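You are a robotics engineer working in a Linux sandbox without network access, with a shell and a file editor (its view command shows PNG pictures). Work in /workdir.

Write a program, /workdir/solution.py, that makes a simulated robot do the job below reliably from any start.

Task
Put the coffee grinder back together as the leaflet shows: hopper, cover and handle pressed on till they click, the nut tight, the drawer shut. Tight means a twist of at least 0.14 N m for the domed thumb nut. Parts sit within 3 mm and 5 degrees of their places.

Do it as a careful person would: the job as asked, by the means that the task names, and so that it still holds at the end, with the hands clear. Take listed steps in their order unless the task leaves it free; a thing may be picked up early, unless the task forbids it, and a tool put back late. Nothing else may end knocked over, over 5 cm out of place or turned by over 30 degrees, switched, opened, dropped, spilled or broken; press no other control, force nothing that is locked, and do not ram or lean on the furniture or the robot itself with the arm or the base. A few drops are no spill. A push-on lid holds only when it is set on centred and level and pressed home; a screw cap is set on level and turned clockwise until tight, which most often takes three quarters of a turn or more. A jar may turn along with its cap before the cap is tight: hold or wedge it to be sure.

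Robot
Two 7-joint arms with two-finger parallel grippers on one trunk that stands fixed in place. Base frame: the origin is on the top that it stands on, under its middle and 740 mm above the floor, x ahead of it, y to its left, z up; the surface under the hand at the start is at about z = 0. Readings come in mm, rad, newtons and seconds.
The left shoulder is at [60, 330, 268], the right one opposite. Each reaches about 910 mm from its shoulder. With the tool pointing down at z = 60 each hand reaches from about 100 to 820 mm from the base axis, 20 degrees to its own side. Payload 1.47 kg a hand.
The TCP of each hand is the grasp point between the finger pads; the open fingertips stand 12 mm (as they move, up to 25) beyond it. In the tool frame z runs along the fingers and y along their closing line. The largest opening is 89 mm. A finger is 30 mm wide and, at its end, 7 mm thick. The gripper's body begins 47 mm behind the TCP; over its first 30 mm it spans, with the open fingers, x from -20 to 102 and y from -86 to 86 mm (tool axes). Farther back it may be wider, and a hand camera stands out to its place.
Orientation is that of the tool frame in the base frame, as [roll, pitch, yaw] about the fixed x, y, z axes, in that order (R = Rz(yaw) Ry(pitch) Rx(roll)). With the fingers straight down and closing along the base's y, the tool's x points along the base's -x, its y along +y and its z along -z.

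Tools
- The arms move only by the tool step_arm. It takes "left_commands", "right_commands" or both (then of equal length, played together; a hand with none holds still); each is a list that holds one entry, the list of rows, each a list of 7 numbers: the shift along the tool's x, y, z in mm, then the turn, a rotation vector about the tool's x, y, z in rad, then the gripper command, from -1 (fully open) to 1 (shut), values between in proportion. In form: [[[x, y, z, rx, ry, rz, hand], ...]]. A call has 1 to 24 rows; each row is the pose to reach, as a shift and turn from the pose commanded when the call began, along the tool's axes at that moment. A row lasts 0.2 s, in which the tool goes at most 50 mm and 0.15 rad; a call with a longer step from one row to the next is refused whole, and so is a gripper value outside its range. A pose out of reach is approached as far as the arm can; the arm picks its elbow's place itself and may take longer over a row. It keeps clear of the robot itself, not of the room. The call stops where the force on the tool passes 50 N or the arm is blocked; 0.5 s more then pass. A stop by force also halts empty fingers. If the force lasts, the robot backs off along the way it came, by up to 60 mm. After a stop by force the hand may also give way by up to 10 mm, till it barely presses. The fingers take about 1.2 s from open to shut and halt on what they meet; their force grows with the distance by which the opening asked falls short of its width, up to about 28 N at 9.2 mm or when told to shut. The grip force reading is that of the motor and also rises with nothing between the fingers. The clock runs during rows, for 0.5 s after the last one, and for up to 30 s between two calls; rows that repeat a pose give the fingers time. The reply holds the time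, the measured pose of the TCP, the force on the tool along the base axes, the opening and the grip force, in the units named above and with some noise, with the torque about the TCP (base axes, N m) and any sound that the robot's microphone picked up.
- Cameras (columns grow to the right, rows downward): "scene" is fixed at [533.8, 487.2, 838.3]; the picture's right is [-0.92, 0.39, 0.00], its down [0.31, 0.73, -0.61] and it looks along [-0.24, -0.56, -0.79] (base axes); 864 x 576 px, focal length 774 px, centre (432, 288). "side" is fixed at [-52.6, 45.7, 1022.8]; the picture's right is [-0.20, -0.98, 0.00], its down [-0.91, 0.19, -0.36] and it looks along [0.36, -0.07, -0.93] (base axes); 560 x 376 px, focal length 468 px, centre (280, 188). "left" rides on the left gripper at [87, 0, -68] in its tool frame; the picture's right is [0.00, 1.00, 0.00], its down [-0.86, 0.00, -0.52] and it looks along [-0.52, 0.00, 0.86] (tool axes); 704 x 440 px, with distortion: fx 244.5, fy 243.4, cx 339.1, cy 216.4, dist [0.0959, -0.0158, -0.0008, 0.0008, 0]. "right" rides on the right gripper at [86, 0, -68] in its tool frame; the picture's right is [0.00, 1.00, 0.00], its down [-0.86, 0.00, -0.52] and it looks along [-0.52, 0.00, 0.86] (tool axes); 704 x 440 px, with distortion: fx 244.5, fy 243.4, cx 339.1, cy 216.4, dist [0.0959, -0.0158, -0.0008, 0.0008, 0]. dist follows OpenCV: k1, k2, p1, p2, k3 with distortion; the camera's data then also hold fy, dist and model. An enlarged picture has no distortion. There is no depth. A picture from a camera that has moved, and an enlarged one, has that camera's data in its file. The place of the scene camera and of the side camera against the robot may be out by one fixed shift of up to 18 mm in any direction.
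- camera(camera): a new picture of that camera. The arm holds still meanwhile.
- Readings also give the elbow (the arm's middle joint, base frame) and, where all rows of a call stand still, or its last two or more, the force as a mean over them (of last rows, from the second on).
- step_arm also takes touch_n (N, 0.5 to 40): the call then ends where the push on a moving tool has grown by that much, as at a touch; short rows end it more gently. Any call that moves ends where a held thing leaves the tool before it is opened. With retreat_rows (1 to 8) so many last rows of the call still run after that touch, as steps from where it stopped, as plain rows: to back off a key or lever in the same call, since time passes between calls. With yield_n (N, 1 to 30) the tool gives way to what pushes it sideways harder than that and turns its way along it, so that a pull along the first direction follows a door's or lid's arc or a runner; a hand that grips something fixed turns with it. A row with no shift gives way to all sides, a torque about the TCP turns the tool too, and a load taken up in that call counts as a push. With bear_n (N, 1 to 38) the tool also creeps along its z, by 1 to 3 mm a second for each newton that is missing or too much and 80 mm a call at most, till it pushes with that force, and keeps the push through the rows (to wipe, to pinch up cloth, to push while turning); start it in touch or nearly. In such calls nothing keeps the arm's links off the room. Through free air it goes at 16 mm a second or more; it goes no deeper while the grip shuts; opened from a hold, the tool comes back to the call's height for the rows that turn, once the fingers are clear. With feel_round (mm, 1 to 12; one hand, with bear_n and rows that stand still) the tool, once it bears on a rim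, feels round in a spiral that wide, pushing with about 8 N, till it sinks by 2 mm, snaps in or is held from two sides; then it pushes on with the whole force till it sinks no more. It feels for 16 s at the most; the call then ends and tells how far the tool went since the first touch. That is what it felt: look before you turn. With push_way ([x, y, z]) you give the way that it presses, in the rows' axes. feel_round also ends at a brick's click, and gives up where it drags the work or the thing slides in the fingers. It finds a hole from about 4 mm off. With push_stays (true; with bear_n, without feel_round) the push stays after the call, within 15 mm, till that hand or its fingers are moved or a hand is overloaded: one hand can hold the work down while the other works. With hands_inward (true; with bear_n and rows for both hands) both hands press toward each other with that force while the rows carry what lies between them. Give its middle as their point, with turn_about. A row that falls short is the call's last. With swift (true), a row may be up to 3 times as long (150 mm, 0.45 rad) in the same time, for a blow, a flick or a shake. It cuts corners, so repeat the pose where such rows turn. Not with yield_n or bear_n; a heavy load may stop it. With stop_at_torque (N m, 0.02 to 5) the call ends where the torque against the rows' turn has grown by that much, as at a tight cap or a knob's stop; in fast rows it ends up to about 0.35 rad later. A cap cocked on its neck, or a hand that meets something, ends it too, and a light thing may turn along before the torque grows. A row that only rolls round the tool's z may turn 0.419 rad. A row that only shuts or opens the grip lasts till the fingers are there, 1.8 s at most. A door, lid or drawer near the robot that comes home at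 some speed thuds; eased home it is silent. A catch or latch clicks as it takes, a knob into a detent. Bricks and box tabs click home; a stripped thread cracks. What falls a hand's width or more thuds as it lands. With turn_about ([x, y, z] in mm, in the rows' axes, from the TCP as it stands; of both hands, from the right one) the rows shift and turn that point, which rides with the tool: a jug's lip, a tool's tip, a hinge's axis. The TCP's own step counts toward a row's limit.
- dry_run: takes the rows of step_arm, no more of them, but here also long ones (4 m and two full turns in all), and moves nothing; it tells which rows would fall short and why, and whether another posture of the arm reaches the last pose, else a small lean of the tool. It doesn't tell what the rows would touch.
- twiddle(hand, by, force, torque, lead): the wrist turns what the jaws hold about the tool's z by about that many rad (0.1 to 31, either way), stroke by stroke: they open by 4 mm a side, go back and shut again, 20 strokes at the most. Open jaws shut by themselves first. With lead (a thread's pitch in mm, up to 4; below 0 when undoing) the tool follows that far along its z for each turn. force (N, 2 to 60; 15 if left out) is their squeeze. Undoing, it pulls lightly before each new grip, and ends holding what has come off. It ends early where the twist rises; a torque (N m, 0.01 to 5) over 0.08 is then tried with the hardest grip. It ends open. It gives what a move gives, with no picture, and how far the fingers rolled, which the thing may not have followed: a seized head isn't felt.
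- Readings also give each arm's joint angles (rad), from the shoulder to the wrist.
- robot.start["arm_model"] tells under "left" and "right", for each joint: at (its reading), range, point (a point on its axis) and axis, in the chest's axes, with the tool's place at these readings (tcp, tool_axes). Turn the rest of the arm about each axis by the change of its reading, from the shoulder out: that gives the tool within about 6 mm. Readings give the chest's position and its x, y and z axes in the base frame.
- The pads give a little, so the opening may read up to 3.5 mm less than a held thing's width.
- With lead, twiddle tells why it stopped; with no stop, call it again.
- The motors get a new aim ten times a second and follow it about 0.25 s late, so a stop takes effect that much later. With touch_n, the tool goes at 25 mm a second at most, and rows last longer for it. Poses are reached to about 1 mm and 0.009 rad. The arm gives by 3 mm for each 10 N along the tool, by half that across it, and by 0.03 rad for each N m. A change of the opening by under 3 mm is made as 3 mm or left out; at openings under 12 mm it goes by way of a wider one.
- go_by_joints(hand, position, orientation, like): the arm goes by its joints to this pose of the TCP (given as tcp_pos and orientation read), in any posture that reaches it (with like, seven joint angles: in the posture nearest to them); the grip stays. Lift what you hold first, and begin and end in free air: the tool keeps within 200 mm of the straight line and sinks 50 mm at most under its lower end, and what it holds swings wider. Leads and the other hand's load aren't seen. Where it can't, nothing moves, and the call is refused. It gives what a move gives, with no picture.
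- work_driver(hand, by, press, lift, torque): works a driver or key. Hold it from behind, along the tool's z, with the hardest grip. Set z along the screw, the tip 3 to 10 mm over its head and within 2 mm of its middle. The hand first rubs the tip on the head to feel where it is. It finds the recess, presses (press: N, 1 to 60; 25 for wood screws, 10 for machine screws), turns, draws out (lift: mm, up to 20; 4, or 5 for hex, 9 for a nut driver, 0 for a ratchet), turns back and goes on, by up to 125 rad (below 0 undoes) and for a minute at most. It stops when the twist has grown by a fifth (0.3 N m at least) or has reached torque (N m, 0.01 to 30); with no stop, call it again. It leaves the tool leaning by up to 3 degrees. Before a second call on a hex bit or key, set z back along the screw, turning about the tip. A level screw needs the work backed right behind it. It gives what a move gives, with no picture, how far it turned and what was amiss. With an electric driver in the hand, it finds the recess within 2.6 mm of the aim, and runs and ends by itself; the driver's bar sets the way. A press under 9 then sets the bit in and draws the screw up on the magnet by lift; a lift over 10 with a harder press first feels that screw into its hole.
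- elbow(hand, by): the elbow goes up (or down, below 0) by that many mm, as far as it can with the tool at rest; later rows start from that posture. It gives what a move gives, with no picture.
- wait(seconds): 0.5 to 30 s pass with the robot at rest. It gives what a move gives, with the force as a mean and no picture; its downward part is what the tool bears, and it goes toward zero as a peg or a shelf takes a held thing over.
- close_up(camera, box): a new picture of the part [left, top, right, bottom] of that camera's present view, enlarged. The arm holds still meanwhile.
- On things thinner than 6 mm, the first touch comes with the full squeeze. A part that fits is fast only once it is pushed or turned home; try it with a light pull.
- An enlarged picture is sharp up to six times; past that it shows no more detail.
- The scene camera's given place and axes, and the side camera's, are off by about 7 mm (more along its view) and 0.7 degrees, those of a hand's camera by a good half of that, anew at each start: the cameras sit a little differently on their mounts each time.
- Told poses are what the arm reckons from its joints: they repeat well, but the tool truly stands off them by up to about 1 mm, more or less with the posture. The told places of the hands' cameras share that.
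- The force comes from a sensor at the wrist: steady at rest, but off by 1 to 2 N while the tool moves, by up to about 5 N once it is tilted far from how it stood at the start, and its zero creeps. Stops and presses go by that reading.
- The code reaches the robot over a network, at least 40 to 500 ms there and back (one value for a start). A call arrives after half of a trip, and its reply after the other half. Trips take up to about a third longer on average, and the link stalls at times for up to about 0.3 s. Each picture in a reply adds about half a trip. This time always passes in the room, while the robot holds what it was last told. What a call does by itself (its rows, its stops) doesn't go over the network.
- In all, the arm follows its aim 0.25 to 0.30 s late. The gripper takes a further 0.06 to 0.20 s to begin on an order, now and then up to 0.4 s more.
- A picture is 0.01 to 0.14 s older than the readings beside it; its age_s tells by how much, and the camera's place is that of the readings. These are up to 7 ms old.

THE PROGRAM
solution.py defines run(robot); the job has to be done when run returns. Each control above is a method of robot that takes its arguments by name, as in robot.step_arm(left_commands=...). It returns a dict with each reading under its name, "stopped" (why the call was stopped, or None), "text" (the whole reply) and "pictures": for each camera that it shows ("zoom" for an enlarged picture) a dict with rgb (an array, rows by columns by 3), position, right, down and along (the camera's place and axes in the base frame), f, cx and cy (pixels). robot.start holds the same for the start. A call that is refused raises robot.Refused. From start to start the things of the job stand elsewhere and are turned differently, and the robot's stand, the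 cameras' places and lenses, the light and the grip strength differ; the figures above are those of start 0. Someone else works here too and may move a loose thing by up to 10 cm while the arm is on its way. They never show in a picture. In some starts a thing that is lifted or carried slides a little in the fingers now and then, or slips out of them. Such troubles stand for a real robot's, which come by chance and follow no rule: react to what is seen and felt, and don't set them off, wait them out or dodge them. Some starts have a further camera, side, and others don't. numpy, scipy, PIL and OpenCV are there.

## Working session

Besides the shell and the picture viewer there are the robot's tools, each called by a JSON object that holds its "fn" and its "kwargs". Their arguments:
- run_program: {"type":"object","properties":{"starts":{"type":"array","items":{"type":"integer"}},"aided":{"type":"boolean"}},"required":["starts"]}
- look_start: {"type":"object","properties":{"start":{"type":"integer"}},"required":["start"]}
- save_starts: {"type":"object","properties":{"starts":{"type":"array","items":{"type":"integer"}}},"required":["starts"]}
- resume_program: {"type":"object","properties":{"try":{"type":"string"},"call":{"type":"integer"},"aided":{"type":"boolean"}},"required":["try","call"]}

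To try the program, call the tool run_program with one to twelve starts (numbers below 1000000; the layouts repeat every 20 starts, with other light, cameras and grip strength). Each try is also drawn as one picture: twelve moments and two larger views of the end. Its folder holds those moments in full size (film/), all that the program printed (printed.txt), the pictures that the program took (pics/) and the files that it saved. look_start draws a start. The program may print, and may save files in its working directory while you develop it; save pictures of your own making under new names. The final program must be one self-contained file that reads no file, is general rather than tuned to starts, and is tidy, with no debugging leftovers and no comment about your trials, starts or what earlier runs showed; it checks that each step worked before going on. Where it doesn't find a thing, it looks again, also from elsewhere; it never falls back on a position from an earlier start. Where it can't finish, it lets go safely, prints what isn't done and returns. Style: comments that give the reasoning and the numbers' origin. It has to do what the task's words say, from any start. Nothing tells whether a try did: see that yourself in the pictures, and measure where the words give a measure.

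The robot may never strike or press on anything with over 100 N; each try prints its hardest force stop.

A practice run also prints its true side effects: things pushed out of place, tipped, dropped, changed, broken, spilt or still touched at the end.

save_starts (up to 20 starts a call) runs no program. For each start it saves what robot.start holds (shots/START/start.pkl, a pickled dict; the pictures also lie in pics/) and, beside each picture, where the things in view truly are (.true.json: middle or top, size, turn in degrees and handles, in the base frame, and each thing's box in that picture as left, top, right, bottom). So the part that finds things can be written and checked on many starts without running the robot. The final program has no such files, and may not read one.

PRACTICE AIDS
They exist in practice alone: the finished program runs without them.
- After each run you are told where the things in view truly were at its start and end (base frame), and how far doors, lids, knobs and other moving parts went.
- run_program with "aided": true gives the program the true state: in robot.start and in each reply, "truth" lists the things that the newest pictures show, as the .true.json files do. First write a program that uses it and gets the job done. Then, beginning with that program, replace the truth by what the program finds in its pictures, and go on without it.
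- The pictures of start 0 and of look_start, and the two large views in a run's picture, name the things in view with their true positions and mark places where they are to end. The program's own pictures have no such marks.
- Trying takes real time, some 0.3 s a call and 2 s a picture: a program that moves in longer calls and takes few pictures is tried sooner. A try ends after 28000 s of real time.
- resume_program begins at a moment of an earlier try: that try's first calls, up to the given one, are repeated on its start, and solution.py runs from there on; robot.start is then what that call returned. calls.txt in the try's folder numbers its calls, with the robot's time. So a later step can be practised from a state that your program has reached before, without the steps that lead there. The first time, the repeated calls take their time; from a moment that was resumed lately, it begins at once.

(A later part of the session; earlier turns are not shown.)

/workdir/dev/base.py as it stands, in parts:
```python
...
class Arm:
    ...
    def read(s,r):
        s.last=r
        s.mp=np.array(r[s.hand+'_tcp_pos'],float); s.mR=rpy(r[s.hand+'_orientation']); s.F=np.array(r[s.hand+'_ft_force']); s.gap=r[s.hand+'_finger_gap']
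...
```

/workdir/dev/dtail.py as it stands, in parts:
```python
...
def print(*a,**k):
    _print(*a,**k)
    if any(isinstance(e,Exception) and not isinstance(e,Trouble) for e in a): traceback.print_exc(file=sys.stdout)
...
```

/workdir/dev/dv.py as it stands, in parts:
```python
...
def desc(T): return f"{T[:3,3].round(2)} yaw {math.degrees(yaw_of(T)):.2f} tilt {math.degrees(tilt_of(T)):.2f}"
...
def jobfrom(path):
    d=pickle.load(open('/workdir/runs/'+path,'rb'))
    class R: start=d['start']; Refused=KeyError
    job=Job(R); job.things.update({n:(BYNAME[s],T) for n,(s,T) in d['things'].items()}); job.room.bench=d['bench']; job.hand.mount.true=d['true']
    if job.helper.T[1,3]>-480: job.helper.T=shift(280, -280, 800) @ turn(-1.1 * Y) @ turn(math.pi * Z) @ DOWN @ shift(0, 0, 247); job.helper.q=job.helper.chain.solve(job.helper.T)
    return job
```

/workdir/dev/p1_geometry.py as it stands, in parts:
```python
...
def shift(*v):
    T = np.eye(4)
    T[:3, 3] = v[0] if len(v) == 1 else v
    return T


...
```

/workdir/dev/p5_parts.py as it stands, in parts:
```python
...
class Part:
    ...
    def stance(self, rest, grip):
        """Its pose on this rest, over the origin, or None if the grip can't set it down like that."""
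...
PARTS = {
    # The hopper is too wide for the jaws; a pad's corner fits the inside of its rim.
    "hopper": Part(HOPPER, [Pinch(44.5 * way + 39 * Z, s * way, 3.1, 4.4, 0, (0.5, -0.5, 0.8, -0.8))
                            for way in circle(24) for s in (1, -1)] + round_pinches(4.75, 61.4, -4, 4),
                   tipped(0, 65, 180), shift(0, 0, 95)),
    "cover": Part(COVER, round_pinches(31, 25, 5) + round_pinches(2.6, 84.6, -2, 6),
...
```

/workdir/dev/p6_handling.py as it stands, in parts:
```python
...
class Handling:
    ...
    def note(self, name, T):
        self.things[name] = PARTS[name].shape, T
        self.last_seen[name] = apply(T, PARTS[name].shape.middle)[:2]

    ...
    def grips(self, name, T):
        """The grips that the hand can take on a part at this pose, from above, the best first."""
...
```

{"fn": "run_program", "kwargs": {"starts": [64,46], "aided": true}}

```text
start 64: the program ran to its end; ended at 1964 s after 995 calls; force stops 0; side effects: none; picture: runs/049_start64/film.png
truly, at the start (base frame, mm): grounds drawer middle [231.0, -147.0, 29.0], turned -122.0 degrees; burr ring middle [248.0, 41.0, 26.0], turned -17.0 degrees; burr spindle middle [475.0, -280.0, 86.0], turned -90.0 degrees; knurled collar middle [475.0, -350.0, 20.0], turned -90.0 degrees; fibre washer middle [415.0, -350.0, 20.0], turned -90.0 degrees; grinder crank middle [453.0, -439.0, 12.0], turned -170.0 degrees; bean hopper middle [518.0, 97.0, 27.0], turned 125.0 degrees; hopper cover middle [343.0, 15.0, 29.0], turned -90.0 degrees; domed thumb nut middle [378.0, -244.0, 20.0], turned -83.0 degrees; crank handle middle [413.0, 92.0, 17.0], turned 12.0 degrees; grinder housing middle [420.0, -155.0, 58.0], turned -90.0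 degrees; blue hand towel middle [208.0, -587.0, 585.0], its own corners [[335.0, -586.0, 433.0], [98.0, -579.0, 444.0], [73.0, -590.0, 456.0], [343.0, -597.0, 461.0]], 6% lying open; coffee grinder leaflet middle [630.0, -320.0, 133.0], turned -90.0 degrees; coffee grinder work board middle [365.0, -155.0, 21.0], turned -90.0 degrees; little blue t-shirt middle [486.0, 333.0, 35.0], its own corners (two of the hem, then the upper outer ends) [[411.0, 334.0, 2.0], [477.0, 340.0, 1.0], [539.0, 241.0, 1.0], [428.0, 415.0, 1.0]], the middle of its top edge [576.0, 310.0, 2.0], 21% lying open
truly, at the end (base frame, mm): grounds drawer middle [404.0, -155.0, 39.0], turned -90.0 degrees; burr ring middle [421.0, -155.0, 99.0], turned -32.0 degrees; burr spindle middle [421.0, -156.0, 139.0], turned -102.0 degrees; knurled collar middle [421.0, -156.0, 182.0], turned -136.0 degrees; fibre washer middle [421.0, -156.0, 189.0], turned -117.0 degrees; grinder crank middle [423.0, -193.0, 202.0], turned -87.0 degrees; bean hopper middle [421.0, -155.0, 127.0], turned 96.0 degrees; hopper cover middle [421.0, -155.0, 160.0], turned -105.0 degrees; domed thumb nut middle [421.0, -156.0, 214.0], turned -159.0 degrees; crank handle middle [425.0, -232.0, 215.0], turned 89.0 degrees; grinder housing middle [421.0, -155.0, 58.0], turned -90.0 degrees; coffee grinder leaflet middle [630.0, -320.0, 133.0], turned -90.0 degrees; coffee grinder work board middle [365.0, -155.0, 21.0], turned -90.0 degrees; blue hand towel middle [208.0, -587.0, 585.0], its own corners [[335.0, -586.0, 433.0], [98.0, -579.0, 444.0], [73.0, -590.0, 456.0], [343.0, -597.0, 461.0]], 6% lying open
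sely handle 0.60 e168 [ 425.4 -233.1  214.3] y75.3 t0.3 moved [-0.3 -0.1  0.2] 0.0deg TRUE [425.0, -232.0, 215.0] y89.0 t1
Trying again: there is no room for the hand
[947 1884s]   peek housing [421.0, -155.0, 58.0] y-90.0 t0 | hopper [421.0, -155.0, 127.0] y96.0 t0 | cover [421.0, -155.0, 160.0] y-105.0 t0 | spindle [421.0, -156.0, 139.0] y-102.0 t1 | crank [423.0, -193.0, 202.0] y-87.0 t1 | nut [421.0, -156.0, 214.0] y-159.0 t1 | handle [425.0, -232.0, 215.0] y89.0 t1
[954 1896s]  fit look_closely handle 0.53 e148 [ 425.5 -233.   214.3] y75.3 t0.3 moved [0.1 0.2 0. ] 0.1deg TRUE [425.0, -232.0, 215.0] y89.0 t1
Trying again: there is no room for the hand
[959 1902s]   peek housing [421.0, -155.0, 58.0] y-90.0 t0 | hopper [421.0, -155.0, 127.0] y96.0 t0 | cover [421.0, -155.0, 160.0] y-105.0 t0 | spindle [421.0, -156.0, 139.0] y-102.0 t1 | crank [423.0, -193.0, 202.0] y-87.0 t1 | nut [421.0, -156.0, 214.0] y-159.0 t1 | handle [425.0, -232.0, 215.0] y89.0 t1
[965 1913s]  fit look_closely handle 0.56 e160 [ 425.4 -233.   214.5] y75.3 t0.2 moved [-0.1 -0.1  0.2] 0.2deg TRUE [425.0, -232.0, 215.0] y89.0 t1
Trying again: there is no room for the hand
[970 1920s]   peek housing [421.0, -155.0, 58.0] y-90.0 t0 | hopper [421.0, -155.0, 127.0] y96.0 t0 | cover [421.0, -155.0, 160.0] y-105.0 t0 | spindle [421.0, -156.0, 139.0] y-102.0 t1 | crank [423.0, -193.0, 202.0] y-87.0 t1 | nut [421.0, -156.0, 214.0] y-159.0 t1 | handle [425.0, -232.0, 215.0] y89.0 t1
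[978 1938s]  fit look_closely handle 0.61 e169 [ 425.4 -233.   214. ] y75.3 t0.3 moved [-0.  -0.  -0.5] 0.2deg TRUE [425.0, -232.0, 215.0] y89.0 t1
Trying again: there is no room for the hand
[983 1945s]   peek housing [421.0, -155.0, 58.0] y-90.0 t0 | hopper [421.0, -155.0, 127.0] y96.0 t0 | cover [421.0, -155.0, 160.0] y-105.0 t0 | spindle [421.0, -156.0, 139.0] y-102.0 t1 | crank [423.0, -193.0, 202.0] y-87.0 t1 | nut [421.0, -156.0, 214.0] y-159.0 t1 | handle [425.0, -232.0, 215.0] y89.0 t1
[990 1957s]  fit look_closely handle 0.53 e149 [ 425.6 -233.1  214.2] y75.3 t0.2 moved [ 0.2 -0.   0.2] 0.1deg TRUE [425.0, -232.0, 215.0] y89.0 t1
Trying again: there is no room for the hand
[995 1964s]   peek housing [421.0, -155.0, 58.0] y-90.0 t0 | hopper [421.0, -155.0, 127.0] y96.0 t0 | cover [421.0, -155.0, 160.0] y-105.0 t0 | spindle [421.0, -156.0, 139.0] y-102.0 t1 | crank [423.0, -193.0, 202.0] y-87.0 t1 | nut [421.0, -156.0, 214.0] y-159.0 t1 | handle [425.0, -232.0, 215.0] y89.0 t1
[995 1964s] NOT DONE handle

start 46: the program ran to its end; ended at 2555 s after 1458 calls; force stops 0; side effects: none; picture: runs/049_start46/film.png
truly, at the start (base frame, mm): grounds drawer middle [256.0, -319.0, 29.0], turned 98.0 degrees; burr ring middle [173.0, 72.0, 26.0], turned 12.0 degrees; burr spindle middle [425.0, -230.0, 86.0], turned -90.0 degrees; knurled collar middle [425.0, -300.0, 20.0], turned -90.0 degrees; fibre washer middle [365.0, -300.0, 20.0], turned -90.0 degrees; grinder crank middle [397.0, -364.0, 12.0], turned -169.0 degrees; bean hopper middle [425.0, 26.0, 32.0], turned 165.0 degrees; hopper cover middle [293.0, 65.0, 29.0], turned -90.0 degrees; domed thumb nut middle [370.0, -230.0, 20.0], turned -90.0 degrees; crank handle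 middle [236.0, 163.0, 17.0], turned 17.0 degrees; grinder housing middle [370.0, -105.0, 58.0], turned -90.0 degrees; coffee grinder work board middle [315.0, -105.0, 21.0], turned -90.0 degrees; coffee grinder leaflet middle [586.0, -257.0, 133.0], turned -91.0 degrees
truly, at the end (base frame, mm): grounds drawer middle [352.0, -105.0, 39.0], turned -90.0 degrees; burr ring middle [369.0, -105.0, 99.0], turned 38.0 degrees; burr spindle middle [369.0, -106.0, 139.0], turned -102.0 degrees; knurled collar middle [369.0, -106.0, 182.0], turned -64.0 degrees; fibre washer middle [369.0, -105.0, 189.0], turned 175.0 degrees; grinder crank middle [360.0, -143.0, 200.0], turned -102.0 degrees; bean hopper middle [369.0, -105.0, 127.0], turned 118.0 degrees; hopper cover middle [369.0, -105.0, 160.0], turned -124.0 degrees; domed thumb nut middle [250.0, 15.0, 21.0], turned -165.0 degrees; crank handle middle [236.0, 163.0, 17.0], turned 17.0 degrees; grinder housing middle [369.0, -105.0, 58.0], turned -90.0 degrees; coffee grinder work board middle [315.0, -105.0, 21.0], turned -90.0 degrees; little blue t-shirt middle [436.0, 383.0, 35.0], its own corners (two of the hem, then the upper outer ends) [[361.0, 384.0, 2.0], [427.0, 390.0, 1.0], [489.0, 291.0, 1.0], [378.0, 465.0, 1.0]], the middle of its top edge [526.0, 360.0, 2.0], 21% lying open; coffee grinder leaflet middle [586.0, -257.0, 133.0], turned -91.0 degrees
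 14.9  20.7] y11.1 t90.9 moved [ 0.1  0.5 -0.4] 1.1deg TRUE [250.0, 16.0, 21.0] y-165.0 t90
[1390 2430s]  fit look_closely nut 0.40 e98 [248.5  15.   20.6] y11.4 t90.9 moved [-0.  0. -0.] 0.1deg TRUE [250.0, 16.0, 21.0] y-165.0 t90
[1390 2430s] pick nut lean 1.60 cost 3.8 gap 38 w 21.6 [-14.92  -4.     5.55]
[1395 2452s]  fit pick nut 0.49 e48 [248.   15.9  20.6] y11.4 t90.9 moved [-0.5  0.9  0. ] 0.0deg TRUE [250.0, 16.0, 21.0] y-165.0 t90
[1407 2467s]  fit seen_in_hand nut 0.53 e33 [247.   16.3  20.3] y11.5 t90.7 moved [-1.9  1.1 -0. ] 0.8deg TRUE [249.0, 15.0, 21.0] y-164.0 t89
[1408 2469s]  gap 21.7
[1408 2469s] put_down [250.4   5.2  20.8] y15.0 t90.0
[1410 2470s]  fit seen_in_hand nut 0.58 e36 [246.4  15.2  65.7] y15.3 t89.7 moved [-0.  -0.1  0. ] 0.2deg TRUE [248.0, 14.0, 66.0] y-162.0 t88
[1410 2470s]  load [-0. -0.  0.] y-0.0 t0.0 21.7 TRUE [248.0, 14.0, 66.0] y-162.0 t88
[1423 2492s]  fit look_closely nut 0.37 e84 [246.8  14.   20.8] y11.4 t90.8 moved [-1.1 -0.2  0.4] 1.1deg TRUE [248.0, 15.0, 21.0] y-165.0 t90
[1423 2492s]  fit look_closely nut 0.39 e94 [246.8  14.1  20.9] y11.9 t90.7 moved [0.  0.1 0. ] 0.3deg TRUE [248.0, 15.0, 21.0] y-165.0 t90
[1423 2492s] pick nut lean 1.60 cost 3.8 gap 38 w 21.6 [-14.68  -3.93   5.56]
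[1428 2512s]  fit pick nut 0.46 e45 [246.3  15.   20.9] y11.9 t90.7 moved [-0.5  0.9  0. ] 0.0deg TRUE [248.0, 15.0, 21.0] y-165.0 t90
[1440 2527s]  fit seen_in_hand nut 0.51 e31 [245.2  13.9  21.6] y12.7 t90.4 moved [-1.9  0.  -0. ] 0.4deg TRUE [247.0, 14.0, 21.0] y-164.0 t89
[1441 2529s]  gap 21.7
[1441 2529s] put_down [250.4   5.2  20.8] y15.0 t90.0
[1443 2530s]  fit seen_in_hand nut 0.54 e33 [246.6  14.2  66.1] y15.3 t89.8 moved [ 0.6 -0.6  0. ] 0.3deg TRUE [248.0, 15.0, 65.0] y-163.0 t89
[1443 2530s]  load [-0. -0.  0.] y-0.0 t0.0 21.7 TRUE [248.0, 15.0, 65.0] y-163.0 t89
[1455 2550s]  fit look_closely nut 0.37 e83 [248.8  14.2  20.8] y7.9 t91.4 moved [ 0.   0.4 -1. ] 2.4deg TRUE [250.0, 15.0, 21.0] y-165.0 t90
[1455 2550s]  fit look_closely nut 0.36 e82 [248.8  14.2  20.7] y8.2 t91.4 moved [ 0. -0. -0.] 0.3deg TRUE [250.0, 15.0, 21.0] y-165.0 t90
Trying again: there is no good grip on the nut
[1458 2554s]   peek housing [369.0, -105.0, 58.0] y-90.0 t0 | hopper [369.0, -105.0, 127.0] y118.0 t0 | cover [369.0, -105.0, 160.0] y-124.0 t0 | spindle [369.0, -106.0, 139.0] y-102.0 t1 | crank [360.0, -143.0, 200.0] y-102.0 t5 | nut [250.0, 15.0, 21.0] y-165.0 t90 | handle [236.0, 163.0, 17.0] y17.0 t0
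[1458 2554s] NOT DONE nut
```

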